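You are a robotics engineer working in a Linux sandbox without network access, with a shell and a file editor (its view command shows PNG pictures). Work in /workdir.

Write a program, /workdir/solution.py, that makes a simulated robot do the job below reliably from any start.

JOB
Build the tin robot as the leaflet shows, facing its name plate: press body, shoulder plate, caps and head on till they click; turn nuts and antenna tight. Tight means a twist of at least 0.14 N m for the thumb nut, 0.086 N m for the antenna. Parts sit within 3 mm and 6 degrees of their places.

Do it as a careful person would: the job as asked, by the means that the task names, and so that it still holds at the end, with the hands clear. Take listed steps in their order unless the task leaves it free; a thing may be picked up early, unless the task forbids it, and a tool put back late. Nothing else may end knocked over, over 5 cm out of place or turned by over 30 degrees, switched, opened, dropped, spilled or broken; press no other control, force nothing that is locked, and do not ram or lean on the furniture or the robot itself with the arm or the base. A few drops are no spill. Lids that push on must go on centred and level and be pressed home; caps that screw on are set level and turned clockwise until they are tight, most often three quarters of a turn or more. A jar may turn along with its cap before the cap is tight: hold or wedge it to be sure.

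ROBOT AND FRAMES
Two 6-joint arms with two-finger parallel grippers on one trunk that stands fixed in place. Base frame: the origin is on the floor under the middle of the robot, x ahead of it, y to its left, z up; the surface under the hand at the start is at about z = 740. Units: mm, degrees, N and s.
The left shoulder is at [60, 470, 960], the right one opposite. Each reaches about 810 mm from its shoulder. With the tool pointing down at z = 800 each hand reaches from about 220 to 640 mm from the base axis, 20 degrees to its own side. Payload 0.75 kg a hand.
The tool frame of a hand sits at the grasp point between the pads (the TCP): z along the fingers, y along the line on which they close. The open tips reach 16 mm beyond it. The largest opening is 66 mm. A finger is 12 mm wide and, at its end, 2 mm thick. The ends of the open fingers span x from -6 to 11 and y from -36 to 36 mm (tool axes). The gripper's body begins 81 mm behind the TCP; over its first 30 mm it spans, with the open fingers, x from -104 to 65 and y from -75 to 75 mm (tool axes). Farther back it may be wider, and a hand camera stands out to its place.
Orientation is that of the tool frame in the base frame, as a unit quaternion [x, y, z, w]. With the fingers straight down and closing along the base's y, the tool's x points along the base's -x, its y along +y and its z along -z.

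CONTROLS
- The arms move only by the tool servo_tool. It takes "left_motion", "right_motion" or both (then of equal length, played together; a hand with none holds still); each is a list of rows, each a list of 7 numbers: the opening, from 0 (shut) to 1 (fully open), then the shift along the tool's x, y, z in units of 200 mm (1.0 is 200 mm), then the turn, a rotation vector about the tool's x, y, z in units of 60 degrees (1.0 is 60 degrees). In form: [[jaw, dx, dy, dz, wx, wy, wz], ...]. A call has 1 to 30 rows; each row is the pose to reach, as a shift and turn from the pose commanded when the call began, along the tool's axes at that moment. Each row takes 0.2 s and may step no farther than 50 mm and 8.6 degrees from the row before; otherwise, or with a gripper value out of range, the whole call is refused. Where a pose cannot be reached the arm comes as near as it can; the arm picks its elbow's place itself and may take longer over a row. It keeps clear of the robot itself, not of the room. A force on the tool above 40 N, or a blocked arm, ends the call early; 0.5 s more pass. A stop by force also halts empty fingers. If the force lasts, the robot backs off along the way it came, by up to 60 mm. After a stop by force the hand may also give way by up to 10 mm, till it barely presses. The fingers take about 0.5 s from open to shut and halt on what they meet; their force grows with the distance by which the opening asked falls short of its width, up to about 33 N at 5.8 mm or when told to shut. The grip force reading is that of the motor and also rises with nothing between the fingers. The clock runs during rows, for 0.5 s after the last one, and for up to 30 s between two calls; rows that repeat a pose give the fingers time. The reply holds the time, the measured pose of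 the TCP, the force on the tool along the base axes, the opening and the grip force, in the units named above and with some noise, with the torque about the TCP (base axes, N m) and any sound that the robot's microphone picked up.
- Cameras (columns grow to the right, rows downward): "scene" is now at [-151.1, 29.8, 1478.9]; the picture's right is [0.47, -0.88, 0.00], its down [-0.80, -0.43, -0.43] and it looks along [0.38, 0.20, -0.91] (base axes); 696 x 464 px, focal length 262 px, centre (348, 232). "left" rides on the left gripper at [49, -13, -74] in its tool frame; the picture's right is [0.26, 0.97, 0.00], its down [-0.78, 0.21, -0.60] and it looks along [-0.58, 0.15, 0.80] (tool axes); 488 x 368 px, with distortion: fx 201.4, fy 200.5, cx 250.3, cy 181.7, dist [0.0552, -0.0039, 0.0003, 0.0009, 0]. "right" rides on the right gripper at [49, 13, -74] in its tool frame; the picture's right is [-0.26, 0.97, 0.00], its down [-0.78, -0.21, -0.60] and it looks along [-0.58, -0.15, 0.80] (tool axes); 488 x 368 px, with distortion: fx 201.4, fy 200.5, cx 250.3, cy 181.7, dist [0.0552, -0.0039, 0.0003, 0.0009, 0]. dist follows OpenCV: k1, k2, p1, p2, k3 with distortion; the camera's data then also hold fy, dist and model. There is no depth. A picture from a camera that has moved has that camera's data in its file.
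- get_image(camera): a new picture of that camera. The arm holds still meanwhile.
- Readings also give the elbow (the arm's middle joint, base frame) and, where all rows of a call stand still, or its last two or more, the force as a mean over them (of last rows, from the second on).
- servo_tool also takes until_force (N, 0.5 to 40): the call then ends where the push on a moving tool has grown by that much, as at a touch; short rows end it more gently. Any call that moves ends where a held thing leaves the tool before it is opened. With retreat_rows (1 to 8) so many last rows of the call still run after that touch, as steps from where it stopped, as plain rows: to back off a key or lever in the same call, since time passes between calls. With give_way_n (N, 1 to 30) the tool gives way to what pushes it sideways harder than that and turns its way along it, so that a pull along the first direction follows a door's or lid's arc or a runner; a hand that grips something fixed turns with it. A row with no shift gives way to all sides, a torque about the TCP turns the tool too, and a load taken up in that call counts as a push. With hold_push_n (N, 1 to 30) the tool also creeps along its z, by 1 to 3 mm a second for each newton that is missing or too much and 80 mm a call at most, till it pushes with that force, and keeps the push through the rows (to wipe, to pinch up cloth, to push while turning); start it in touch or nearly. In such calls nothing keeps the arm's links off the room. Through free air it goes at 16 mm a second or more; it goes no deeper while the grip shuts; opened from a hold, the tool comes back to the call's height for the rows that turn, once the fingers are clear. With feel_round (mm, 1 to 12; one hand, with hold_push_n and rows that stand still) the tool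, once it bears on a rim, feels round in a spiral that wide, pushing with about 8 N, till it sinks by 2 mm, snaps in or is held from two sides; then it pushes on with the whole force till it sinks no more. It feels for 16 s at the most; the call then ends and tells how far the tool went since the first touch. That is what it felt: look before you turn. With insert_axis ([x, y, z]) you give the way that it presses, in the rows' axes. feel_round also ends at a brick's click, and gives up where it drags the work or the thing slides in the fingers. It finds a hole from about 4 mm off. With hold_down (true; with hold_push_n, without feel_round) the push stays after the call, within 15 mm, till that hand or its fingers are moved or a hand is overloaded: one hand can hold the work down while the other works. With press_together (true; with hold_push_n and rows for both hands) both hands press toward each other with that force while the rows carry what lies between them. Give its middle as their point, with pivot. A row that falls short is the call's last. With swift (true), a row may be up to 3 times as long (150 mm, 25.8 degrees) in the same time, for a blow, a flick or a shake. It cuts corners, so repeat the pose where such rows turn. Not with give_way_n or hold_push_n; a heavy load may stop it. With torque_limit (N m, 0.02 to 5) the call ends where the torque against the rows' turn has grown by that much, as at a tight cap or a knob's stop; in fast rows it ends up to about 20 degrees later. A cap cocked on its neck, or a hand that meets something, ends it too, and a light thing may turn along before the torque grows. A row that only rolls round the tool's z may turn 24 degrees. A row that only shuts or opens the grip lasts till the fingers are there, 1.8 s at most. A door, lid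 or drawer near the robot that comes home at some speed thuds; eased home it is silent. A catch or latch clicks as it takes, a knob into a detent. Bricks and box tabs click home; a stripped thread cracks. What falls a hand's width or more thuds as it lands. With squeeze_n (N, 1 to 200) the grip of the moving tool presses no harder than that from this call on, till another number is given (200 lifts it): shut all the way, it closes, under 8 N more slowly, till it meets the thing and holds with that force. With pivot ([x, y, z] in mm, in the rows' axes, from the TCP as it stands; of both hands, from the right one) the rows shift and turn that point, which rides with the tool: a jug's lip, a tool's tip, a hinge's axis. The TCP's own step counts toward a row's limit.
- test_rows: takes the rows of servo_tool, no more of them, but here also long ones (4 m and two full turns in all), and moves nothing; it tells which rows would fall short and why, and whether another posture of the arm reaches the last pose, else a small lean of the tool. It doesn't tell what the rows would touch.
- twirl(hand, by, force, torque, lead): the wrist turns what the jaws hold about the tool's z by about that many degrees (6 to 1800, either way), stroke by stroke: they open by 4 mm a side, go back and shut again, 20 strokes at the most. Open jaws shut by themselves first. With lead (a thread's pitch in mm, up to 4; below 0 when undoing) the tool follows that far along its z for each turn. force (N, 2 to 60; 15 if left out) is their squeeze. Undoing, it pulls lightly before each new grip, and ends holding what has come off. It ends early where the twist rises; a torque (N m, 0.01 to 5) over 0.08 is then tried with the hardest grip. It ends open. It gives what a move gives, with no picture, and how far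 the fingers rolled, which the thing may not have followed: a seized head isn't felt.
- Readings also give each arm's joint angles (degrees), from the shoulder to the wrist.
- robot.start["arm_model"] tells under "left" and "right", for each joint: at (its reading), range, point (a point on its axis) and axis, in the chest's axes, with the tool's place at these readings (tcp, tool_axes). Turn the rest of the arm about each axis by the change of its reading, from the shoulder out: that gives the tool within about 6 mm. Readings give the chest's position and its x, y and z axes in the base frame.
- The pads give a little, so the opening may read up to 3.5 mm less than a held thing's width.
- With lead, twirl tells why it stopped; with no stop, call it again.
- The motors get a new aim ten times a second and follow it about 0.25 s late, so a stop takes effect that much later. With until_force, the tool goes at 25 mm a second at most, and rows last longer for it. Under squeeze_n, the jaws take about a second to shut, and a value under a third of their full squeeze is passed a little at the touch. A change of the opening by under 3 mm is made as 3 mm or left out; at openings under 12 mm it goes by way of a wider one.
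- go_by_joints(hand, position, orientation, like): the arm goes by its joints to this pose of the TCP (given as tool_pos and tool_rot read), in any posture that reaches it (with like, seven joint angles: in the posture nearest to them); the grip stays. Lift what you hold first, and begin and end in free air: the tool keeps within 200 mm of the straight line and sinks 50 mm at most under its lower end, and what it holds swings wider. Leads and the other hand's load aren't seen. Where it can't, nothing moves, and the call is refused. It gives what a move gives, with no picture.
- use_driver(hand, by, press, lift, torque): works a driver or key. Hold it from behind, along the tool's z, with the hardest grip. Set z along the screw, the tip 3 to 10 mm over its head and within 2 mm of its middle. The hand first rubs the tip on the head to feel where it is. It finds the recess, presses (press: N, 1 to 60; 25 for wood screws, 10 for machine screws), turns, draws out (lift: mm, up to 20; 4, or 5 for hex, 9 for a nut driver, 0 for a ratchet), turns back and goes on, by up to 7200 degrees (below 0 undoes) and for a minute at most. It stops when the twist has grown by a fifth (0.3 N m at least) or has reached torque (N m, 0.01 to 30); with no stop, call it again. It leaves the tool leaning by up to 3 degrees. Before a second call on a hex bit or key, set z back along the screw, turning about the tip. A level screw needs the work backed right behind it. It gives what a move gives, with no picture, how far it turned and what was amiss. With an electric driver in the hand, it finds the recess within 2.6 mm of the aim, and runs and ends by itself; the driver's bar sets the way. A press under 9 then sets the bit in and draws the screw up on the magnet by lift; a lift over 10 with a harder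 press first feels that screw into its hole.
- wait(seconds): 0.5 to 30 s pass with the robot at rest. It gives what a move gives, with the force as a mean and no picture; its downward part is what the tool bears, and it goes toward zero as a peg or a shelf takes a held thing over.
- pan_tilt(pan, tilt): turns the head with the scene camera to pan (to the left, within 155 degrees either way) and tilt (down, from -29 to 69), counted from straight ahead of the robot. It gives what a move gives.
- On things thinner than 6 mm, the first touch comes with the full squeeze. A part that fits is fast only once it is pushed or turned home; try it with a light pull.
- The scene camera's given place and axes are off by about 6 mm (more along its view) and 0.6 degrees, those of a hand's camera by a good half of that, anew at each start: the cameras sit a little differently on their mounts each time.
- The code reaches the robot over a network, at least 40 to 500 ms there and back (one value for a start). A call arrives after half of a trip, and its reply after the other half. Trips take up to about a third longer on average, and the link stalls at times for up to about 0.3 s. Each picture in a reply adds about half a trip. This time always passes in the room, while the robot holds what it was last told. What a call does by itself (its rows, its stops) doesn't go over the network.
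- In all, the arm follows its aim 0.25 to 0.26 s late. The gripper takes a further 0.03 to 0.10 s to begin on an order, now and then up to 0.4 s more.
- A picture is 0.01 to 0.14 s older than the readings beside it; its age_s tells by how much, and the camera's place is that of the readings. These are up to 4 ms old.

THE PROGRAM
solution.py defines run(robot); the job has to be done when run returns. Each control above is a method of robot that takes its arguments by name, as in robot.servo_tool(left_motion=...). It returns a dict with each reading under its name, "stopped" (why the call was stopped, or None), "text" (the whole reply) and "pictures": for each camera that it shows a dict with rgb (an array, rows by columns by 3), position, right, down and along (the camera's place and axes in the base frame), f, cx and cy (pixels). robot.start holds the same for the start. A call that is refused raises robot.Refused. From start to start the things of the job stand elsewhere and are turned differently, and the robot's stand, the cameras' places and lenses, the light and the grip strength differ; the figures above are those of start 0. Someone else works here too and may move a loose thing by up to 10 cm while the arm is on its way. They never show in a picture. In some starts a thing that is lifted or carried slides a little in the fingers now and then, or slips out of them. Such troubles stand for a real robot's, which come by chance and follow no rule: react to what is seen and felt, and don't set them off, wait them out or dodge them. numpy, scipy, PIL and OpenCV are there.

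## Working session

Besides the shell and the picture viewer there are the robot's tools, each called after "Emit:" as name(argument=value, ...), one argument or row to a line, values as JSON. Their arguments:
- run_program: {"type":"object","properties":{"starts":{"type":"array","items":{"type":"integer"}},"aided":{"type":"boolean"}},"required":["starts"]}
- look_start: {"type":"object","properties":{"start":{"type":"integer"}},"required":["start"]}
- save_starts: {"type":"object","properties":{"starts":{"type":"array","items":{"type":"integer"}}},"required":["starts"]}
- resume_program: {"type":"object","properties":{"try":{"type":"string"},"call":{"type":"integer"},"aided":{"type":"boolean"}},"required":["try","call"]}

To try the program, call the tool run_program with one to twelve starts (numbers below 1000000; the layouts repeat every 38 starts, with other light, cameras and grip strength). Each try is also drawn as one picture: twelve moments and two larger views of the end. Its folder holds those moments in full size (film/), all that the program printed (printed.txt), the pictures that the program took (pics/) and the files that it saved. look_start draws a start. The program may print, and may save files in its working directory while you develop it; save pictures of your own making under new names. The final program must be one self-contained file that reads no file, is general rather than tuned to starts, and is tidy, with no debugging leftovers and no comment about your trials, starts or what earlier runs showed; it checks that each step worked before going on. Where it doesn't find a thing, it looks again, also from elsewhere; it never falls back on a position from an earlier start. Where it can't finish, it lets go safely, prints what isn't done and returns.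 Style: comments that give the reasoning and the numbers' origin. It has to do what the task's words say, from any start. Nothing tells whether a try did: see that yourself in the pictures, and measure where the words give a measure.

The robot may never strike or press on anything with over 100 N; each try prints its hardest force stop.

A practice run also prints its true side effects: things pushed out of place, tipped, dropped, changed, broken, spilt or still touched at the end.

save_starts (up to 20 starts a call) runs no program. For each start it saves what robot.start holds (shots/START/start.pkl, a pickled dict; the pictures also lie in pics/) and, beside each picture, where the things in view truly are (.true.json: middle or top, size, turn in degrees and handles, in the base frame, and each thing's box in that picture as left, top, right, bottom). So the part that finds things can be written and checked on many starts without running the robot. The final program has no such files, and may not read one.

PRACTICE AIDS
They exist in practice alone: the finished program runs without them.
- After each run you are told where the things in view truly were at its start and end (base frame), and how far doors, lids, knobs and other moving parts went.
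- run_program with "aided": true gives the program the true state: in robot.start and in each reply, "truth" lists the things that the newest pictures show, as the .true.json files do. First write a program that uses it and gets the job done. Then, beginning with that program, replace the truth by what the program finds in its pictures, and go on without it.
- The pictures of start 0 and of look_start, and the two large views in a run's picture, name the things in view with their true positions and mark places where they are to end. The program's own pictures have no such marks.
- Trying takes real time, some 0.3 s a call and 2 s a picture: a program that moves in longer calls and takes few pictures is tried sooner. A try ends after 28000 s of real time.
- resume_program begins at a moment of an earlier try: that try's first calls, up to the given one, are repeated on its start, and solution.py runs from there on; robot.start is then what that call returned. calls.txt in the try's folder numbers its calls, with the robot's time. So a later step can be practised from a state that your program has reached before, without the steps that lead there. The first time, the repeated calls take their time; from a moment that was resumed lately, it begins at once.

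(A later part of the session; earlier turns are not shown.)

Emit:
run_program(
  starts=[274,241,242,243,244,245,246,247,248,249,250,251],
)

```text
start 274: the program ran to its end; ended at 1890 s after 1086 calls; force stops 0; side effects: none; picture: runs/092_start274/film.png
truly, at the start (base frame, mm): robot stand middle [440.0, 47.0, 790.0], turned -178.0 degrees; robot foot middle [280.0, 247.0, 748.0], turned 2.0 degrees; robot leg middle [675.0, 343.0, 763.0], turned -72.0 degrees; robot foot middle [304.0, 498.0, 748.0], turned -178.0 degrees; robot leg middle [492.0, 156.0, 763.0], turned -93.0 degrees; hip plate middle [443.0, 355.0, 745.0], turned -169.0 degrees; spring motor middle [363.0, 233.0, 757.0], turned -15.0 degrees; chest panel middle [546.0, 376.0, 761.0], turned -93.0 degrees; winding key middle [543.0, 302.0, 763.0], turned -93.0 degrees; robot arm middle [426.0, -418.0, 748.0], turned -87.0 degrees; robot arm middle [344.0, -331.0, 748.0], turned 44.0 degrees; neck ring middle [306.0, 98.0, 745.0], turned -3.0 degrees; crown disc middle [418.0, -113.0, 745.0], turned -37.0 degrees; thumb nut middle [725.0, 387.0, 747.0], turned -173.0 degrees; thumb nut middle [598.0, 19.0, 747.0], turned 55.0 degrees; robot body middle [514.0, 499.0, 768.0], turned 151.0 degrees
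truly, at the end (base frame, mm): robot stand middle [440.0, 148.0, 790.0], turned -127.0 degrees; robot foot middle [421.0, 134.0, 764.0], turned -127.0 degrees; robot leg middle [431.0, 127.0, 795.0], turned -168.0 degrees; robot foot middle [449.0, 169.0, 764.0], turned -127.0 degrees; robot leg middle [458.0, 161.0, 795.0], turned -165.0 degrees; hip plate middle [445.0, 145.0, 823.0], turned 52.0 degrees; chest panel middle [428.0, 158.0, 869.0], turned -128.0 degrees; winding key middle [426.0, 114.0, 869.0], turned -129.0 degrees; robot arm middle [386.0, 124.0, 909.0], turned -125.0 degrees; robot arm middle [450.0, 205.0, 909.0], turned -128.0 degrees; neck ring middle [445.0, 145.0, 906.0], turned 79.0 degrees; crown disc middle [445.0, 144.0, 955.0], turned -24.0 degrees; robot body middle [445.0, 145.0, 859.0], turned -128.0 degrees; shoulder plate middle [445.0, 145.0, 907.0], turned -128.0 degrees; shoulder cap middle [414.0, 104.0, 925.0], turned 10.0 degrees; shoulder cap middle [476.0, 185.0, 925.0], turned -84.0 degrees
Trouble: no free way was found for the left arm.
Trouble: no free way was found for the left arm.
Trouble: no free way was found for the left arm.
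The robot is built.

start 241: the program ran to its end; ended at 1807 s after 1009 calls; force stops 0; side effects: none; picture: runs/092_start241/film.png
truly, at the start (base frame, mm): robot stand middle [455.0, -45.0, 790.0], turned 91.0 degrees; robot foot middle [330.0, 108.0, 748.0], turned -13.0 degrees; robot leg middle [616.0, 7.0, 763.0], turned 118.0 degrees; robot foot middle [457.0, 298.0, 748.0], turned -106.0 degrees; robot leg middle [450.0, 91.0, 763.0], turned 52.0 degrees; hip plate middle [346.0, 263.0, 745.0], turned 138.0 degrees; spring motor middle [442.0, 398.0, 757.0], turned -124.0 degrees; chest panel middle [554.0, 291.0, 761.0], turned -81.0 degrees; winding key middle [565.0, 218.0, 763.0], turned -81.0 degrees; robot arm middle [451.0, -481.0, 748.0], turned -44.0 degrees; robot arm middle [464.0, -243.0, 748.0], turned 19.0 degrees; neck ring middle [397.0, -282.0, 745.0], turned -180.0 degrees; crown disc middle [688.0, -158.0, 745.0], turned -32.0 degrees; thumb nut middle [606.0, -111.0, 747.0], turned 7.0 degrees; thumb nut middle [369.0, -59.0, 747.0], turned 150.0 degrees; robot body middle [574.0, 430.0, 768.0], turned -29.0 degrees
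truly, at the end (base frame, mm): robot stand middle [350.0, 213.0, 790.0], turned 84.0 degrees; robot foot middle [353.0, 190.0, 764.0], turned 84.0 degrees; robot leg middle [346.0, 235.0, 795.0], turned -28.0 degrees; robot foot middle [358.0, 234.0, 764.0], turned 84.0 degrees; robot leg middle [342.0, 192.0, 795.0], turned 19.0 degrees; hip plate middle [345.0, 214.0, 823.0], turned 84.0 degrees; winding key middle [344.0, 250.0, 869.0], turned 84.0 degrees; robot arm middle [383.0, 261.0, 909.0], turned 84.0 degrees; robot arm middle [373.0, 159.0, 909.0], turned 85.0 degrees; neck ring middle [345.0, 214.0, 906.0], turned -126.0 degrees; crown disc middle [345.0, 213.0, 954.0], turned 24.0 degrees; robot body middle [345.0, 214.0, 859.0], turned 84.0 degrees; shoulder plate middle [345.0, 214.0, 907.0], turned 84.0 degrees; shoulder cap middle [340.0, 163.0, 925.0], turned 171.0 degrees; shoulder cap middle [350.0, 264.0, 925.0], turned -172.0 degrees; robot head middle [345.0, 214.0, 939.0], turned 87.0 degrees
The robot is built.

start 242: the program ran to its end; ended at 1827 s after 1087 calls; force stops 0; side effects: none; picture: runs/092_start242/film.png
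truly, at the start (base frame, mm): robot stand middle [557.0, -43.0, 790.0], turned 90.0 degrees; robot foot middle [361.0, 42.0, 748.0], turned -75.0 degrees; robot leg middle [413.0, -169.0, 763.0], turned 115.0 degrees; robot foot middle [628.0, 134.0, 748.0], turned -148.0 degrees; robot leg middle [305.0, 186.0, 763.0], turned -43.0 degrees; hip plate middle [362.0, 451.0, 745.0], turned -50.0 degrees; spring motor middle [621.0, 245.0, 757.0], turned -41.0 degrees; chest panel middle [460.0, 280.0, 761.0], turned -76.0 degrees; winding key middle [478.0, 208.0, 763.0], turned -76.0 degrees; robot arm middle [380.0, -502.0, 748.0], turned 128.0 degrees; robot arm middle [499.0, -454.0, 748.0], turned -20.0 degrees; neck ring middle [552.0, -278.0, 745.0], turned 110.0 degrees; crown disc middle [354.0, -95.0, 745.0], turned -11.0 degrees; thumb nut middle [373.0, -11.0, 747.0], turned -140.0 degrees; thumb nut middle [541.0, 146.0, 747.0], turned 20.0 degrees; robot body middle [495.0, 476.0, 768.0], turned 157.0 degrees
truly, at the end (base frame, mm): robot stand middle [351.0, 149.0, 790.0], turned 108.0 degrees; robot foot middle [363.0, 129.0, 764.0], turned 109.0 degrees; robot leg middle [338.0, 167.0, 795.0], turned 86.0 degrees; robot foot middle [349.0, 171.0, 764.0], turned 109.0 degrees; robot leg middle [352.0, 126.0, 795.0], turned -77.0 degrees; hip plate middle [346.0, 147.0, 823.0], turned -72.0 degrees; winding key middle [331.0, 180.0, 869.0], turned 108.0 degrees; robot arm middle [393.0, 108.0, 909.0], turned 108.0 degrees; robot arm middle [361.0, 205.0, 909.0], turned 108.0 degrees; neck ring middle [346.0, 146.0, 906.0], turned -174.0 degrees; crown disc middle [345.0, 146.0, 955.0], turned -116.0 degrees; robot body middle [346.0, 147.0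, 859.0], turned 108.0 degrees; shoulder plate middle [346.0, 147.0, 907.0], turned -71.0 degrees; shoulder cap middle [329.0, 195.0, 925.0], turned 14.0 degrees; shoulder cap middle [362.0, 98.0, 925.0], turned -135.0 degrees; robot head middle [346.0, 147.0, 940.0], turned 110.0 degrees
Trouble: the leg is not where it was.
The robot is built.

start 243: the program ran to its end; ended at 1826 s after 1111 calls; force stops 0; side effects: none; picture: runs/092_start243/film.png
truly, at the start (base frame, mm): robot stand middle [537.0, 31.0, 790.0], turned 10.0 degrees; robot foot middle [383.0, 148.0, 748.0], turned -103.0 degrees; robot leg middle [620.0, 189.0, 763.0], turned 90.0 degrees; robot foot middle [405.0, 450.0, 748.0], turned 166.0 degrees; robot leg middle [603.0, 257.0, 763.0], turned -163.0 degrees; hip plate middle [399.0, 347.0, 745.0], turned 51.0 degrees; spring motor middle [404.0, 228.0, 757.0], turned 111.0 degrees; chest panel middle [527.0, 228.0, 761.0], turned -88.0 degrees; winding key middle [530.0, 154.0, 763.0], turned -88.0 degrees; robot arm middle [627.0, -286.0, 748.0], turned 88.0 degrees; robot arm middle [472.0, -366.0, 748.0], turned -22.0 degrees; neck ring middle [540.0, -76.0, 745.0], turned -113.0 degrees; crown disc middle [313.0, -349.0, 745.0], turned 18.0 degrees; thumb nut middle [673.0, -135.0, 747.0], turned 35.0 degrees; thumb nut middle [460.0, 480.0, 747.0], turned -78.0 degrees; robot body middle [384.0, -8.0, 768.0], turned 166.0 degrees
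truly, at the end (base frame, mm): robot stand middle [357.0, 224.0, 790.0], turned -56.0 degrees; robot foot middle [364.0, 203.0, 764.0], turned -56.0 degrees; robot leg middle [374.0, 209.0, 795.0], turned 10.0 degrees; robot foot middle [340.0, 238.0, 764.0], turned -55.0 degrees; robot leg middle [349.0, 245.0, 795.0], turned 140.0 degrees; hip plate middle [361.0, 227.0, 823.0], turned -56.0 degrees; chest panel middle [343.0, 216.0, 869.0], turned -56.0 degrees; winding key middle [384.0, 199.0, 869.0], turned -57.0 degrees; robot arm middle [362.0, 166.0, 909.0], turned -56.0 degrees; robot arm middle [305.0, 251.0, 909.0], turned -56.0 degrees; neck ring middle [361.0, 227.0, 906.0], turned -84.0 degrees; crown disc middle [361.0, 227.0, 955.0], turned 8.0 degrees; robot body middle [361.0, 227.0, 859.0], turned -56.0 degrees; shoulder plate middle [361.0, 227.0, 907.0], turned 124.0 degrees; shoulder cap middle [390.0, 185.0, 925.0], turned -130.0 degrees; shoulder cap middle [333.0, 269.0, 925.0], turned -73.0 degrees
Trouble: the stand is not where it was.
Trouble: the body is not where it was.
The robot is built.

start 244: the program ran to its end; ended at 1844 s after 1077 calls; force stops 0; side effects: none; picture: runs/092_start244/film.png
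truly, at the start (base frame, mm): robot stand middle [514.0, 8.0, 790.0], turned 4.0 degrees; robot foot middle [584.0, 195.0, 748.0], turned 165.0 degrees; robot leg middle [479.0, -92.0, 763.0], turned -62.0 degrees; robot foot middle [414.0, 238.0, 748.0], turned 107.0 degrees; robot leg middle [571.0, 373.0, 763.0], turned 167.0 degrees; hip plate middle [379.0, 333.0, 745.0], turned 101.0 degrees; spring motor middle [705.0, 397.0, 757.0], turned 93.0 degrees; chest panel middle [494.0, 261.0, 761.0], turned -92.0 degrees; winding key middle [492.0, 187.0, 763.0], turned -92.0 degrees; robot arm middle [295.0, -68.0, 748.0], turned -14.0 degrees; robot arm middle [385.0, -224.0, 748.0], turned 94.0 degrees; neck ring middle [398.0, -141.0, 745.0], turned -95.0 degrees; crown disc middle [303.0, 42.0, 745.0], turned -143.0 degrees; thumb nut middle [310.0, 133.0, 747.0], turned -85.0 degrees; thumb nut middle [257.0, 257.0, 747.0], turned -103.0 degrees; robot body middle [452.0, 438.0, 768.0], turned 14.0 degrees
truly, at the end (base frame, mm): robot stand middle [342.0, 209.0, 790.0], turned -45.0 degrees; robot foot middle [354.0, 190.0, 764.0], turned -45.0 degrees; robot leg middle [331.0, 229.0, 795.0], turned 51.0 degrees; robot foot middle [322.0, 221.0, 764.0], turned -45.0 degrees; robot leg middle [362.0, 198.0, 795.0], turned 91.0 degrees; hip plate middle [347.0, 213.0, 823.0], turned 135.0 degrees; chest panel middle [331.0, 198.0, 869.0], turned -45.0 degrees; winding key middle [375.0, 190.0, 869.0], turned -46.0 degrees; robot arm middle [287.0, 226.0, 909.0], turned -45.0 degrees; robot arm middle [359.0, 153.0, 909.0], turned -45.0 degrees; neck ring middle [347.0, 213.0, 906.0], turned -123.0 degrees; crown disc middle [347.0, 213.0, 955.0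], turned -170.0 degrees; robot body middle [347.0, 213.0, 859.0], turned -45.0 degrees; shoulder plate middle [347.0, 213.0, 907.0], turned 135.0 degrees; shoulder cap middle [311.0, 249.0, 925.0], turned 44.0 degrees; shoulder cap middle [383.0, 177.0, 925.0], turned -6.0 degrees
Trouble: the foot is not where it was.
The robot is built.

start 245: the program ran to its end; ended at 2187 s after 1183 calls; force stops 0; side effects: none; picture: runs/092_start245/film.png
truly, at the start (base frame, mm): robot stand middle [414.0, 0.0, 790.0], turned 157.0 degrees; robot foot middle [386.0, 345.0, 748.0], turned -143.0 degrees; robot leg middle [200.0, 277.0, 763.0], turned -170.0 degrees; robot foot middle [393.0, 477.0, 748.0], turned 23.0 degrees; robot leg middle [395.0, 141.0, 763.0], turned 83.0 degrees; hip plate middle [265.0, 349.0, 745.0], turned 100.0 degrees; spring motor middle [327.0, 198.0, 757.0], turned 157.0 degrees; chest panel middle [496.0, 370.0, 761.0], turned -88.0 degrees; winding key middle [499.0, 296.0, 763.0], turned -88.0 degrees; robot arm middle [318.0, -293.0, 748.0], turned -16.0 degrees; robot arm middle [413.0, -238.0, 748.0], turned 169.0 degrees; neck ring middle [278.0, 112.0, 745.0], turned -173.0 degrees; crown disc middle [251.0, -72.0, 745.0], turned -42.0 degrees; thumb nut middle [327.0, -105.0, 747.0], turned 130.0 degrees; thumb nut middle [442.0, 158.0, 747.0], turned -129.0 degrees; robot body middle [587.0, 360.0, 768.0], turned -96.0 degrees
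truly, at the end (base frame, mm): robot stand middle [344.0, 211.0, 790.0], turned 89.0 degrees; robot foot middle [350.0, 233.0, 764.0], turned 88.0 degrees; robot leg middle [338.0, 189.0, 795.0], turned 112.0 degrees; robot foot middle [350.0, 189.0, 764.0], turned 89.0 degrees; robot leg middle [339.0, 233.0, 795.0], turned 35.0 degrees; hip plate middle [338.0, 211.0, 823.0], turned 88.0 degrees; winding key middle [336.0, 247.0, 869.0], turned 88.0 degrees; robot arm middle [373.0, 261.0, 909.0], turned 89.0 degrees; robot arm middle [371.0, 159.0, 909.0], turned 89.0 degrees; neck ring middle [338.0, 211.0, 906.0], turned 101.0 degrees; crown disc middle [339.0, 211.0, 955.0], turned -75.0 degrees; robot body middle [338.0, 211.0, 859.0], turned 89.0 degrees; shoulder plate middle [338.0, 211.0, 907.0], turned -91.0 degrees; shoulder cap middle [339.0, 262.0, 925.0], turned 80.0 degrees; shoulder cap middle [337.0, 160.0, 925.0], turned 121.0 degrees; robot head middle [339.0, 211.0, 940.0], turned 90.0 degrees
Trouble: the stand is not where it was.
Trouble: the left arm was stopped: stopped in row 5 (left hand): the held thing left the tool; the commanded pose is now the measured one.
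Trouble: the shoulder is not where it was.
The robot is built.

start 246: the program ran to its end; ended at 1799 s after 1047 calls; force stops 0; side effects: none; picture: runs/092_start246/film.png
truly, at the start (base frame, mm): robot stand middle [561.0, 66.0, 790.0], turned -83.0 degrees; robot foot middle [339.0, 163.0, 748.0], turned 14.0 degrees; robot leg middle [453.0, 372.0, 763.0], turned 165.0 degrees; robot foot middle [393.0, 393.0, 748.0], turned -156.0 degrees; robot leg middle [453.0, 230.0, 763.0], turned 172.0 degrees; hip plate middle [539.0, 425.0, 745.0], turned -144.0 degrees; spring motor middle [436.0, 69.0, 757.0], turned 96.0 degrees; chest panel middle [603.0, 296.0, 761.0], turned -91.0 degrees; winding key middle [603.0, 222.0, 763.0], turned -91.0 degrees; robot arm middle [507.0, -244.0, 748.0], turned 67.0 degrees; robot arm middle [392.0, -400.0, 748.0], turned 170.0 degrees; neck ring middle [603.0, -193.0, 745.0], turned 179.0 degrees; crown disc middle [598.0, -353.0, 745.0], turned -173.0 degrees; thumb nut middle [404.0, 249.0, 747.0], turned -171.0 degrees; thumb nut middle [526.0, 286.0, 747.0], turned -38.0 degrees; robot body middle [461.0, -104.0, 768.0], turned -33.0 degrees
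truly, at the end (base frame, mm): robot stand middle [377.0, 226.0, 790.0], turned -15.0 degrees; robot foot middle [397.0, 214.0, 764.0], turned -15.0 degrees; robot leg middle [400.0, 226.0, 795.0], turned -147.0 degrees; robot foot middle [355.0, 226.0, 764.0], turned -15.0 degrees; robot leg middle [358.0, 238.0, 795.0], turned 143.0 degrees; hip plate middle [379.0, 232.0, 823.0], turned 164.0 degrees; chest panel middle [374.0, 210.0, 869.0], turned -16.0 degrees; winding key middle [415.0, 225.0, 869.0], turned -16.0 degrees; robot arm middle [321.0, 213.0, 909.0], turned -15.0 degrees; robot arm middle [420.0, 186.0, 909.0], turned -16.0 degrees; neck ring middle [380.0, 232.0, 906.0], turned 177.0 degrees; crown disc middle [379.0, 233.0, 955.0], turned 173.0 degrees; robot body middle [379.0, 232.0, 859.0], turned -16.0 degrees; shoulder plate middle [379.0, 232.0, 907.0], turned -16.0 degrees; shoulder cap middle [428.0, 218.0, 925.0], turned 161.0 degrees; shoulder cap middle [330.0, 245.0, 925.0], turned 40.0 degrees
Trouble: the left arm was stopped: stopped in row 4 (left hand): the held thing left the tool; the commanded pose is now the measured one.
Trouble: the left arm was stopped: stopped in row 4 (left hand): the held thing left the tool; the commanded pose is now the measured one.
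The robot is built.

start 247: the program ran to its end; ended at 1926 s after 1045 calls; force stops 0; side effects: none; picture: runs/092_start247/film.png
truly, at the start (base frame, mm): robot stand middle [464.0, 100.0, 790.0], turned -90.0 degrees; robot foot middle [289.0, 192.0, 748.0], turned 59.0 degrees; robot leg middle [295.0, 547.0, 763.0], turned -142.0 degrees; robot foot middle [395.0, 236.0, 748.0], turned -149.0 degrees; robot leg middle [451.0, 384.0, 763.0], turned 87.0 degrees; hip plate middle [312.0, 351.0, 745.0], turned -58.0 degrees; spring motor middle [627.0, 468.0, 757.0], turned 79.0 degrees; chest panel middle [598.0, 313.0, 761.0], turned -94.0 degrees; winding key middle [593.0, 240.0, 763.0], turned -94.0 degrees; robot arm middle [631.0, -196.0, 748.0], turned 30.0 degrees; robot arm middle [420.0, -208.0, 748.0], turned 4.0 degrees; neck ring middle [527.0, -288.0, 745.0], turned 3.0 degrees; crown disc middle [321.0, -170.0, 745.0], turned 45.0 degrees; thumb nut middle [517.0, 401.0, 747.0], turned 121.0 degrees; thumb nut middle [512.0, 230.0, 747.0], turned -88.0 degrees; robot body middle [463.0, 529.0, 768.0], turned 102.0 degrees
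truly, at the end (base frame, mm): robot stand middle [413.0, 203.0, 790.0], turned -62.0 degrees; robot foot middle [398.0, 220.0, 764.0], turned -62.0 degrees; robot leg middle [409.0, 225.0, 795.0], turned 112.0 degrees; robot foot middle [419.0, 181.0, 764.0], turned -62.0 degrees; robot leg middle [429.0, 187.0, 795.0], turned 22.0 degrees; hip plate middle [419.0, 206.0, 823.0], turned -62.0 degrees; chest panel middle [400.0, 196.0, 869.0], turned -63.0 degrees; winding key middle [439.0, 176.0, 869.0], turned -63.0 degrees; robot arm middle [413.0, 145.0, 909.0], turned -63.0 degrees; robot arm middle [366.0, 236.0, 909.0], turned -63.0 degrees; neck ring middle [419.0, 205.0, 906.0], turned 28.0 degrees; crown disc middle [419.0, 206.0, 955.0], turned 29.0 degrees; robot body middle [419.0, 206.0, 859.0], turned -62.0 degrees; shoulder plate middle [419.0, 206.0, 907.0], turned 118.0 degrees; shoulder cap middle [395.0, 251.0, 925.0], turned -10.0 degrees; shoulder cap middle [443.0, 161.0, 925.0], turned 29.0 degrees
The robot is built.

start 248: the program ran to its end; ended at 1787 s after 1006 calls; force stops 0; side effects: none; picture: runs/092_start248/film.png
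truly, at the start (base frame, mm): robot stand middle [520.0, 102.0, 790.0], turned -174.0 degrees; robot foot middle [495.0, 226.0, 748.0], turned 100.0 degrees; robot leg middle [455.0, 345.0, 763.0], turned -71.0 degrees; robot foot middle [372.0, 328.0, 748.0], turned -116.0 degrees; robot leg middle [432.0, 192.0, 763.0], turned -77.0 degrees; hip plate middle [389.0, 630.0, 745.0], turned -157.0 degrees; spring motor middle [348.0, 243.0, 757.0], turned 78.0 degrees; chest panel middle [560.0, 387.0, 761.0], turned -90.0 degrees; winding key middle [560.0, 313.0, 763.0], turned -90.0 degrees; robot arm middle [533.0, -177.0, 748.0], turned -61.0 degrees; robot arm middle [388.0, -244.0, 748.0], turned 171.0 degrees; neck ring middle [460.0, -73.0, 745.0], turned 103.0 degrees; crown disc middle [314.0, 102.0, 745.0], turned 48.0 degrees; thumb nut middle [427.0, 235.0, 747.0], turned 111.0 degrees; thumb nut middle [273.0, 324.0, 747.0], turned 11.0 degrees; robot body middle [317.0, 438.0, 768.0], turned 9.0 degrees
truly, at the end (base frame, mm): robot stand middle [438.0, 152.0, 790.0], turned 156.0 degrees; robot foot middle [421.0, 166.0, 764.0], turned 156.0 degrees; robot leg middle [416.0, 156.0, 795.0], turned -169.0 degrees; robot foot middle [460.0, 148.0, 764.0], turned 156.0 degrees; robot leg middle [456.0, 137.0, 795.0], turned -144.0 degrees; hip plate middle [437.0, 147.0, 823.0], turned 155.0 degrees; winding key middle [402.0, 159.0, 869.0], turned 155.0 degrees; robot arm middle [404.0, 199.0, 909.0], turned 155.0 degrees; robot arm middle [496.0, 156.0, 909.0], turned 156.0 degrees; neck ring middle [436.0, 147.0, 906.0], turned 75.0 degrees; crown disc middle [436.0, 147.0, 955.0], turned 61.0 degrees; robot body middle [437.0, 147.0, 859.0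], turned 155.0 degrees; shoulder plate middle [437.0, 147.0, 907.0], turned 155.0 degrees; shoulder cap middle [483.0, 126.0, 925.0], turned -45.0 degrees; shoulder cap middle [390.0, 168.0, 925.0], turned 120.0 degrees; robot head middle [436.0, 147.0, 940.0], turned 157.0 degrees
Trouble: the fingers met something on the way to the nut.
The robot is built.

start 249: the program ran to its end; ended at 2094 s after 971 calls; force stops 0; side effects: none; picture: runs/092_start249/film.png
truly, at the start (base frame, mm): robot stand middle [514.0, 200.0, 790.0], turned -90.0 degrees; robot foot middle [566.0, 85.0, 748.0], turned -6.0 degrees; robot leg middle [317.0, 620.0, 763.0], turned -52.0 degrees; robot foot middle [408.0, 166.0, 748.0], turned 34.0 degrees; robot leg middle [303.0, 259.0, 763.0], turned 33.0 degrees; hip plate middle [491.0, 389.0, 745.0], turned -102.0 degrees; spring motor middle [399.0, 357.0, 757.0], turned 102.0 degrees; chest panel middle [644.0, 391.0, 761.0], turned -94.0 degrees; winding key middle [639.0, 317.0, 763.0], turned -94.0 degrees; robot arm middle [481.0, -275.0, 748.0], turned -167.0 degrees; robot arm middle [633.0, -14.0, 748.0], turned 168.0 degrees; neck ring middle [651.0, 85.0, 745.0], turned -113.0 degrees; crown disc middle [398.0, -202.0, 745.0], turned 121.0 degrees; thumb nut middle [362.0, 279.0, 747.0], turned -97.0 degrees; robot body middle [501.0, 640.0, 768.0], turned -41.0 degrees; shoulder plate middle [338.0, 50.0, 758.0], turned -88.0 degrees
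truly, at the end (base frame, mm): robot stand middle [440.0, 209.0, 790.0], turned -131.0 degrees; robot foot middle [421.0, 195.0, 764.0], turned -131.0 degrees; robot leg middle [430.0, 188.0, 795.0], turned 131.0 degrees; robot foot middle [450.0, 229.0, 764.0], turned -131.0 degrees; robot leg middle [459.0, 221.0, 795.0], turned -34.0 degrees; hip plate middle [444.0, 205.0, 823.0], turned -131.0 degrees; chest panel middle [428.0, 219.0, 869.0], turned -131.0 degrees; winding key middle [424.0, 174.0, 869.0], turned -131.0 degrees; robot arm middle [385.0, 188.0, 909.0], turned -131.0 degrees; robot arm middle [453.0, 265.0, 909.0], turned -131.0 degrees; neck ring middle [444.0, 205.0, 906.0], turned 87.0 degrees; crown disc middle [444.0, 205.0, 954.0], turned 97.0 degrees; robot body middle [444.0, 205.0, 859.0], turned -131.0 degrees; shoulder plate middle [444.0, 205.0, 907.0], turned 49.0 degrees; shoulder cap middle [411.0, 166.0, 925.0], turned 23.0 degrees; robot head middle [444.0, 205.0, 940.0], turned -130.0 degrees
Trouble: the leg is not where it was.
Trouble: a straight move is out of reach of the right arm.
The robot is built.

start 250: the program ran to its end; ended at 2309 s after 1145 calls; force stops 0; side effects: none; picture: runs/092_start250/film.png
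truly, at the start (base frame, mm): robot stand middle [471.0, 55.0, 790.0], turned -21.0 degrees; robot foot middle [328.0, 340.0, 748.0], turned -76.0 degrees; robot leg middle [603.0, 12.0, 763.0], turned 16.0 degrees; robot foot middle [329.0, 2.0, 748.0], turned -18.0 degrees; robot leg middle [483.0, 348.0, 763.0], turned 9.0 degrees; hip plate middle [429.0, 196.0, 745.0], turned 57.0 degrees; spring motor middle [331.0, 416.0, 757.0], turned -90.0 degrees; chest panel middle [550.0, 290.0, 761.0], turned -90.0 degrees; winding key middle [550.0, 216.0, 763.0], turned -90.0 degrees; robot arm middle [427.0, -409.0, 748.0], turned -169.0 degrees; robot arm middle [398.0, -282.0, 748.0], turned 62.0 degrees; neck ring middle [519.0, -402.0, 745.0], turned 126.0 degrees; crown disc middle [301.0, -242.0, 745.0], turned -175.0 degrees; thumb nut middle [523.0, -69.0, 747.0], turned -57.0 degrees; thumb nut middle [565.0, -121.0, 747.0], turned 80.0 degrees; robot body middle [444.0, 449.0, 768.0], turned 8.0 degrees
truly, at the end (base frame, mm): robot stand middle [351.0, 210.0, 790.0], turned -36.0 degrees; robot foot middle [330.0, 218.0, 764.0], turned -36.0 degrees; robot leg middle [372.0, 201.0, 795.0], turned -134.0 degrees; robot foot middle [365.0, 192.0, 764.0], turned -36.0 degrees; robot leg middle [336.0, 227.0, 795.0], turned -45.0 degrees; hip plate middle [354.0, 215.0, 823.0], turned 144.0 degrees; chest panel middle [342.0, 198.0, 869.0], turned -36.0 degrees; winding key middle [386.0, 197.0, 869.0], turned -36.0 degrees; robot arm middle [376.0, 157.0, 909.0], turned -35.0 degrees; robot arm middle [293.0, 217.0, 909.0], turned -36.0 degrees; neck ring middle [355.0, 214.0, 906.0], turned 90.0 degrees; crown disc middle [354.0, 215.0, 955.0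], turned -159.0 degrees; robot body middle [354.0, 215.0, 859.0], turned -36.0 degrees; shoulder plate middle [354.0, 215.0, 907.0], turned 144.0 degrees; shoulder cap middle [313.0, 245.0, 925.0], turned 72.0 degrees; shoulder cap middle [395.0, 185.0, 925.0], turned -179.0 degrees
Trouble: the right arm was stopped: stopped in row 8 (right hand): the held thing left the tool; the commanded pose is now the measured one.
Trouble: no hand can get at the arm.
Trouble: no hand can get at the arm.
Trouble: the left arm was stopped: stopped in row 8 (left hand): the held thing left the tool; the commanded pose is now the measured one.
The robot is built.

start 251: the program ran to its end; ended at 1690 s after 994 calls; force stops 0; side effects: none; picture: runs/092_start251/film.png
truly, at the start (base frame, mm): robot stand middle [342.0, 64.0, 790.0], turned -101.0 degrees; robot foot middle [351.0, 484.0, 748.0], turned -158.0 degrees; robot leg middle [500.0, 13.0, 763.0], turned 171.0 degrees; robot foot middle [364.0, 259.0, 748.0], turned -179.0 degrees; robot leg middle [266.0, 409.0, 763.0], turned -63.0 degrees; hip plate middle [488.0, 80.0, 745.0], turned -175.0 degrees; spring motor middle [483.0, 240.0, 757.0], turned 176.0 degrees; chest panel middle [576.0, 360.0, 761.0], turned -91.0 degrees; winding key middle [574.0, 286.0, 763.0], turned -91.0 degrees; robot arm middle [384.0, -318.0, 748.0], turned 9.0 degrees; robot arm middle [495.0, -81.0, 748.0], turned 41.0 degrees; neck ring middle [485.0, 176.0, 745.0], turned -55.0 degrees; crown disc middle [293.0, -193.0, 745.0], turned -75.0 degrees; thumb nut middle [466.0, 554.0, 747.0], turned 58.0 degrees; thumb nut middle [415.0, 549.0, 747.0], turned -44.0 degrees; robot body middle [446.0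, 419.0, 768.0], turned -40.0 degrees
truly, at the end (base frame, mm): robot stand middle [362.0, 221.0, 790.0], turned -93.0 degrees; robot foot middle [358.0, 242.0, 764.0], turned -93.0 degrees; robot leg middle [367.0, 198.0, 795.0], turned 92.0 degrees; robot foot middle [356.0, 198.0, 764.0], turned -93.0 degrees; robot leg middle [370.0, 242.0, 795.0], turned -142.0 degrees; hip plate middle [368.0, 220.0, 823.0], turned 86.0 degrees; chest panel middle [347.0, 222.0, 869.0], turned -94.0 degrees; winding key middle [370.0, 184.0, 869.0], turned -94.0 degrees; robot arm middle [332.0, 172.0, 909.0], turned -94.0 degrees; robot arm middle [337.0, 273.0, 909.0], turned -94.0 degrees; neck ring middle [369.0, 220.0, 906.0], turned -120.0 degrees; crown disc middle [368.0, 221.0, 955.0], turned -94.0 degrees; robot body middle [368.0, 220.0, 859.0], turned -94.0 degrees; shoulder plate middle [368.0, 220.0, 907.0], turned -93.0 degrees; shoulder cap middle [371.0, 271.0, 925.0], turned -1.0 degrees; shoulder cap middle [365.0, 169.0, 925.0], turned 84.0 degrees
The robot is built.
```

```bash
cd /workdir && python endview.py ev092a.png 092_start274 092_start241 092_start242 092_start243 092_start244 092_start245 && python endview.py ev092b.png 092_start246 092_start247 092_start248 092_start249 092_start250 092_start251; cat endview.py
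```

```text
import sys,glob,re,os,json
import numpy as np
from PIL import Image,ImageDraw
out=sys.argv[1]; rows=[]
for d in sys.argv[2:]:
    pics=sorted(glob.glob(f'runs/{d}/pics/*.png'),key=lambda p:int(os.path.basename(p).split('_')[0]))
    pics=[p for p in pics if 'scene' not in p][-9:]
    ims=[]
    for p in pics:
        im=Image.open(p).convert('RGB'); a=np.asarray(im).astype(int)
        blue=(a[...,2]>a[...,0]+35)&(a[...,2]>a[...,1]+15)
        if blue.sum()<30: cx,cy=244,184
        else:
            ys,xs=np.nonzero(blue); cx,cy=int(np.median(xs)),int(np.median(ys))
        c=im.crop((cx-85,cy-105,cx+85,cy+105)).resize((212,262),Image.LANCZOS)
        ImageDraw.Draw(c).text((2,2),d[-3:]+' '+os.path.basename(p)[:-4],fill=(255,255,0))
        ims.append(c)
    rows.append(ims)
W=Image.new('RGB',(212*9,262*len(rows)))
for j,r in enumerate(rows):
    for i,c in enumerate(r): W.paste(c,(212*i,262*j))
W.save(out)
```

View /workdir/ev092a.png

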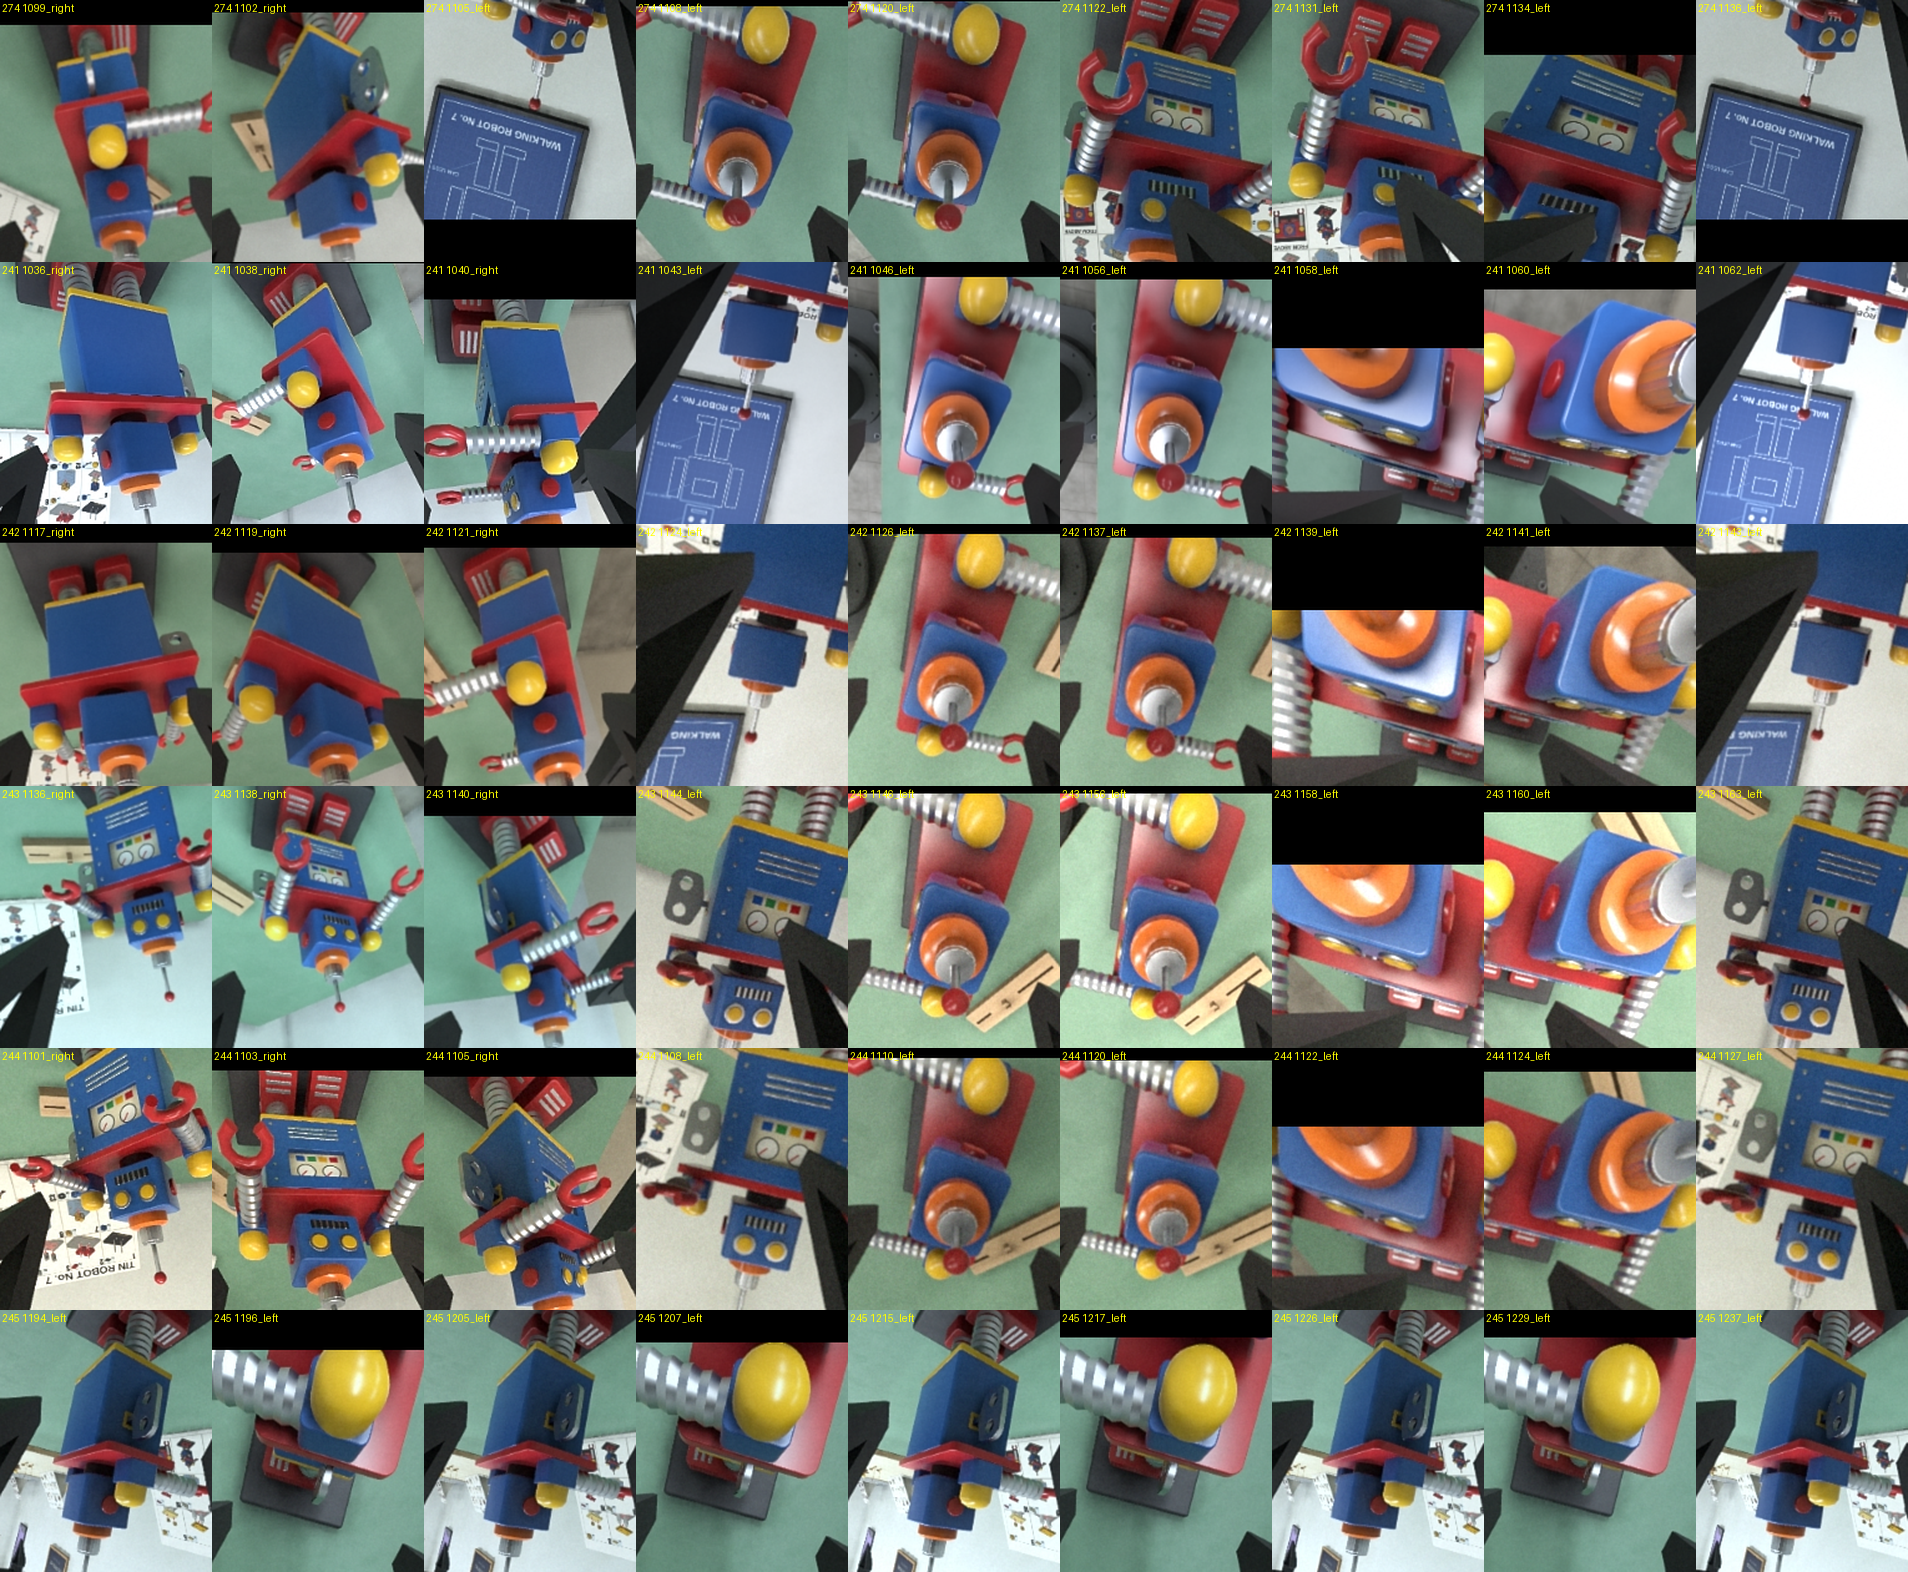

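View /workdir/ev092b.png

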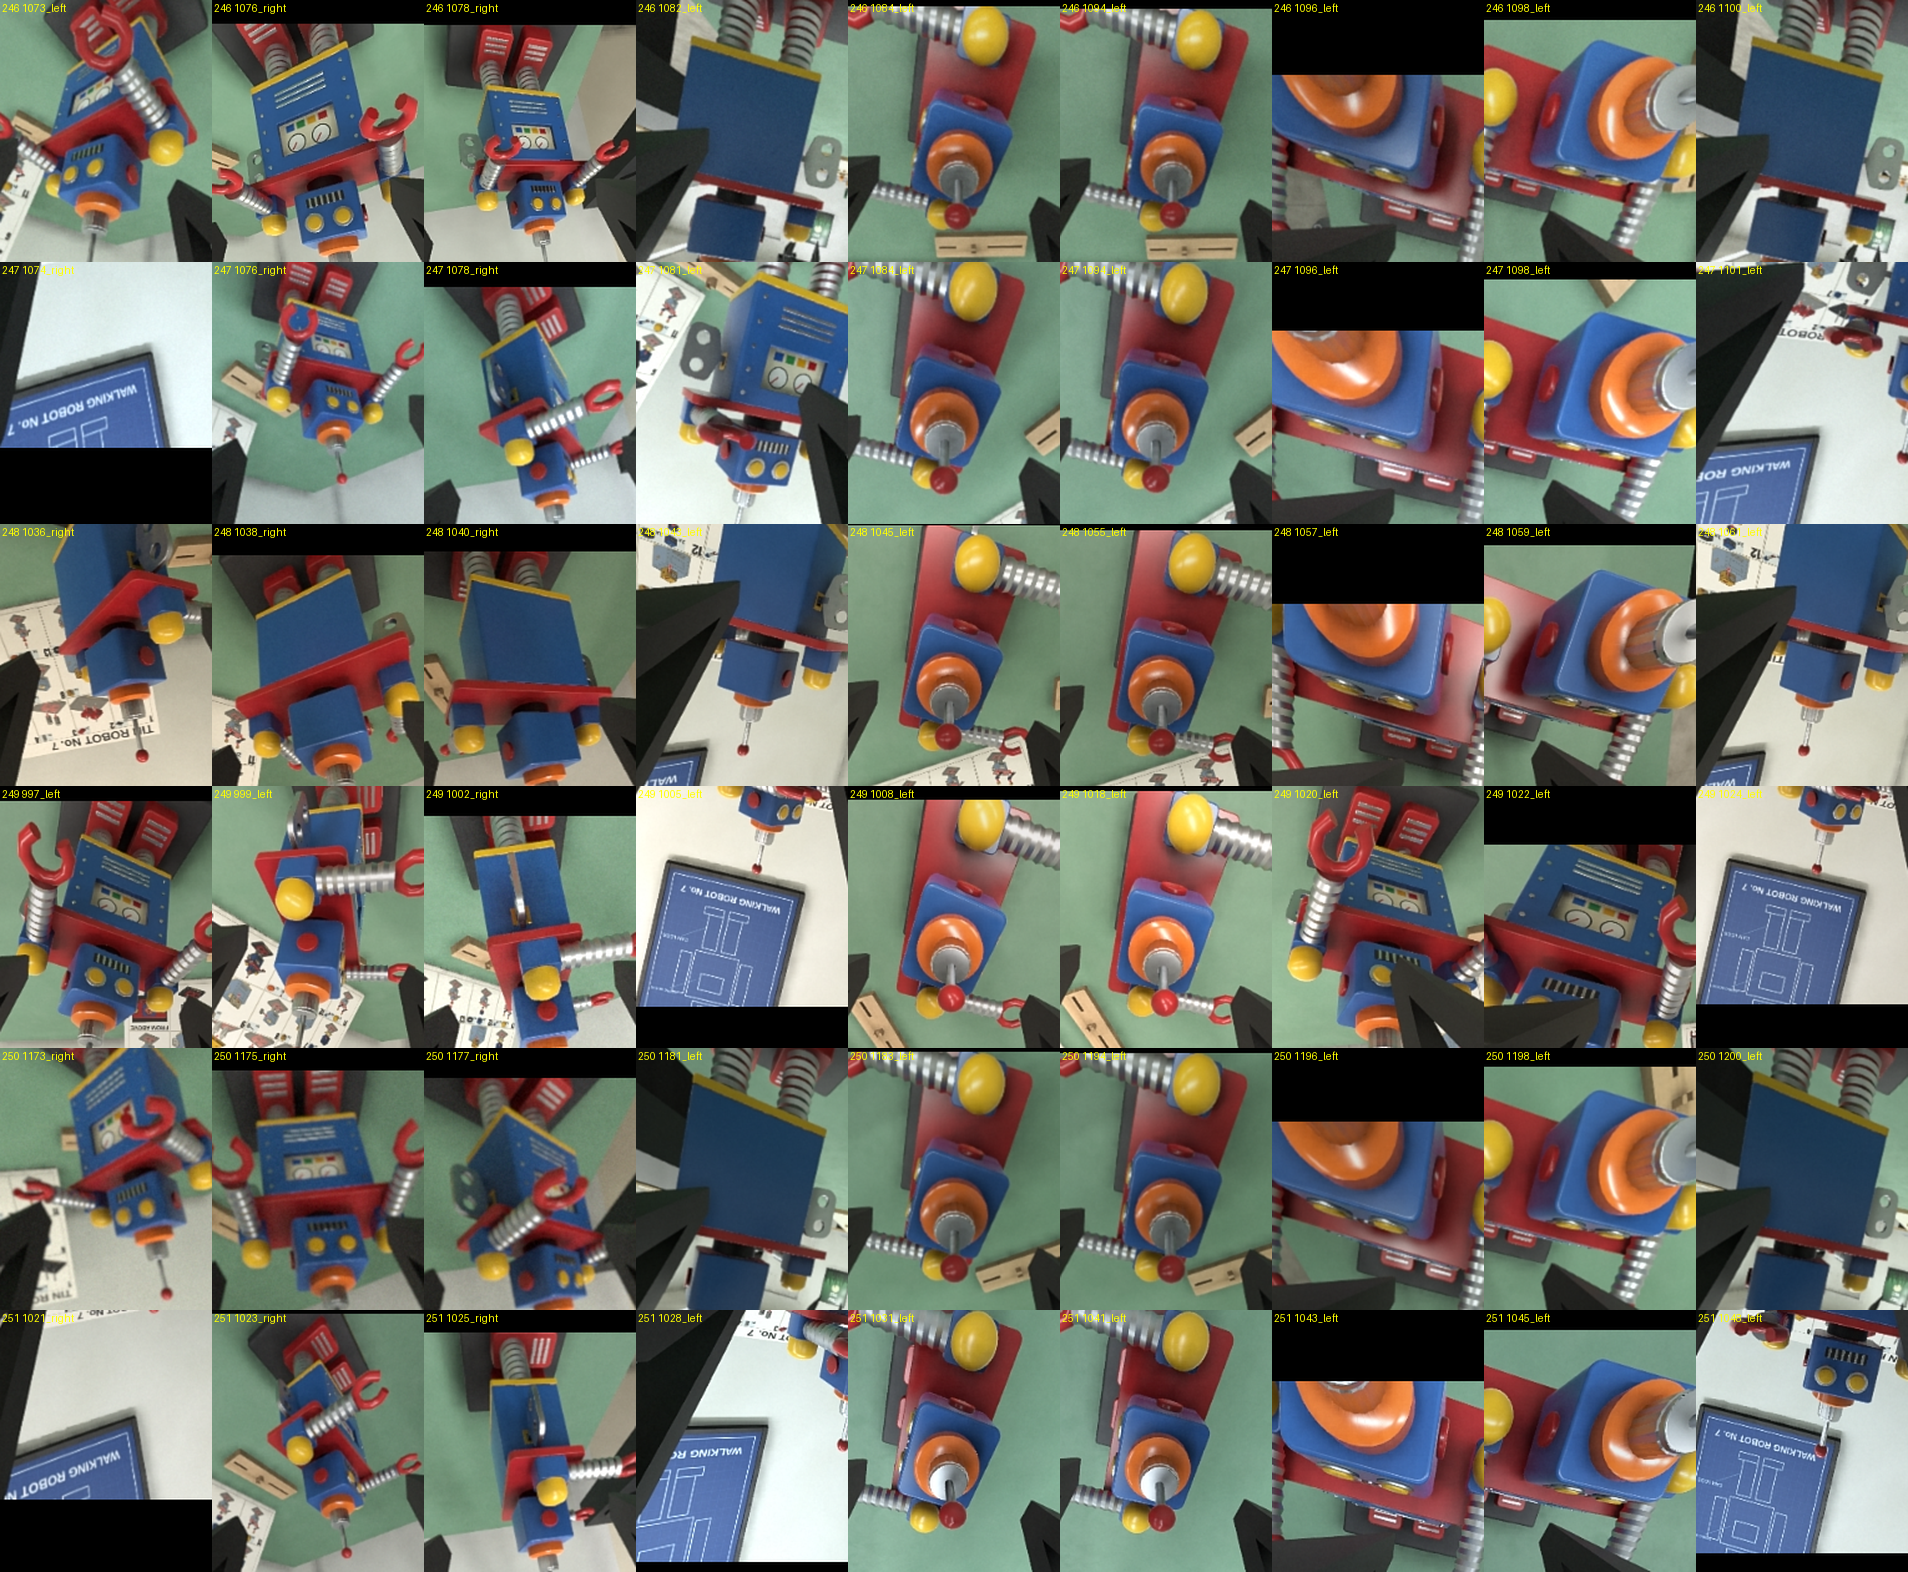

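```bash
cd /workdir && cat p2c.py ms.py | head -40; ls runs/092_start274/pics | grep scene.png | tr '\n' ' '; head -5 runs/092_start274/calls.txt; cat runs/092_start274/printed.txt | head
```

```text
import sys,glob,os
d=sys.argv[1]
pics=sorted((os.path.basename(p)[:-4] for p in glob.glob(f'runs/{d}/pics/*.png') if not os.path.basename(p).startswith('000_')),key=lambda p:int(p.split('_')[0]))
calls=[l.split() for l in open(f'runs/{d}/calls.txt') if 'get_image' in l]
print(len(pics),len(calls))
for p,c in zip(pics,calls):
    if p.split('_')[0] in sys.argv[2:]: print(p,c[:2])
import sys,glob,os
from PIL import Image,ImageDraw
out,d=sys.argv[1:3]; n=int(sys.argv[3]); nums=sys.argv[4:]
pics=[glob.glob(f'runs/{d}/pics/{int(k):03d}_*.png')[0] for k in nums]
w=min(1900//n,600); h=w*368//488
W=Image.new('RGB',(w*n,h*((len(pics)+n-1)//n)))
for i,p in enumerate(pics):
    c=Image.open(p).convert('RGB').resize((w,h),Image.LANCZOS)
    ImageDraw.Draw(c).text((2,2),os.path.basename(p)[:-4],fill=(255,255,0))
    W.paste(c,(w*(i%n),h*(i//n)))
W.save(out)
000_scene.png 007_scene.png 1005_scene.png 150_scene.png 177_scene.png 206_scene.png 232_scene.png 272_scene.png 298_scene.png 390_scene.png 480_scene.png 524_scene.png 573_scene.png 608_scene.png 636_scene.png 668_scene.png 709_scene.png 767_scene.png 794_scene.png 837_scene.png 863_scene.png 927_scene.png 930_scene.png 966_scene.png 1 4.2 s go_by_joints
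2 6.1 s servo_tool
3 7.1 s go_by_joints
4 9.7 s servo_tool
5 10.9 s pan_tilt
Trouble: no free way was found for the left arm.
Trouble: no free way was found for the left arm.
Trouble: no free way was found for the left arm.
The robot is built.
```

```bash
cd /workdir && L=$(ls runs/092_start274/pics | grep png | cut -d_ -f1 | sort -n | awk '$1>=863 && $1<=945' | tr '\n' ' '); echo $L; python ms.py m1.png 092_start274 6 $L
```

```text
863 867 871 873 881 885 887 892 896 898 904 909 926 927 930 932 934 936 938 940 942
```

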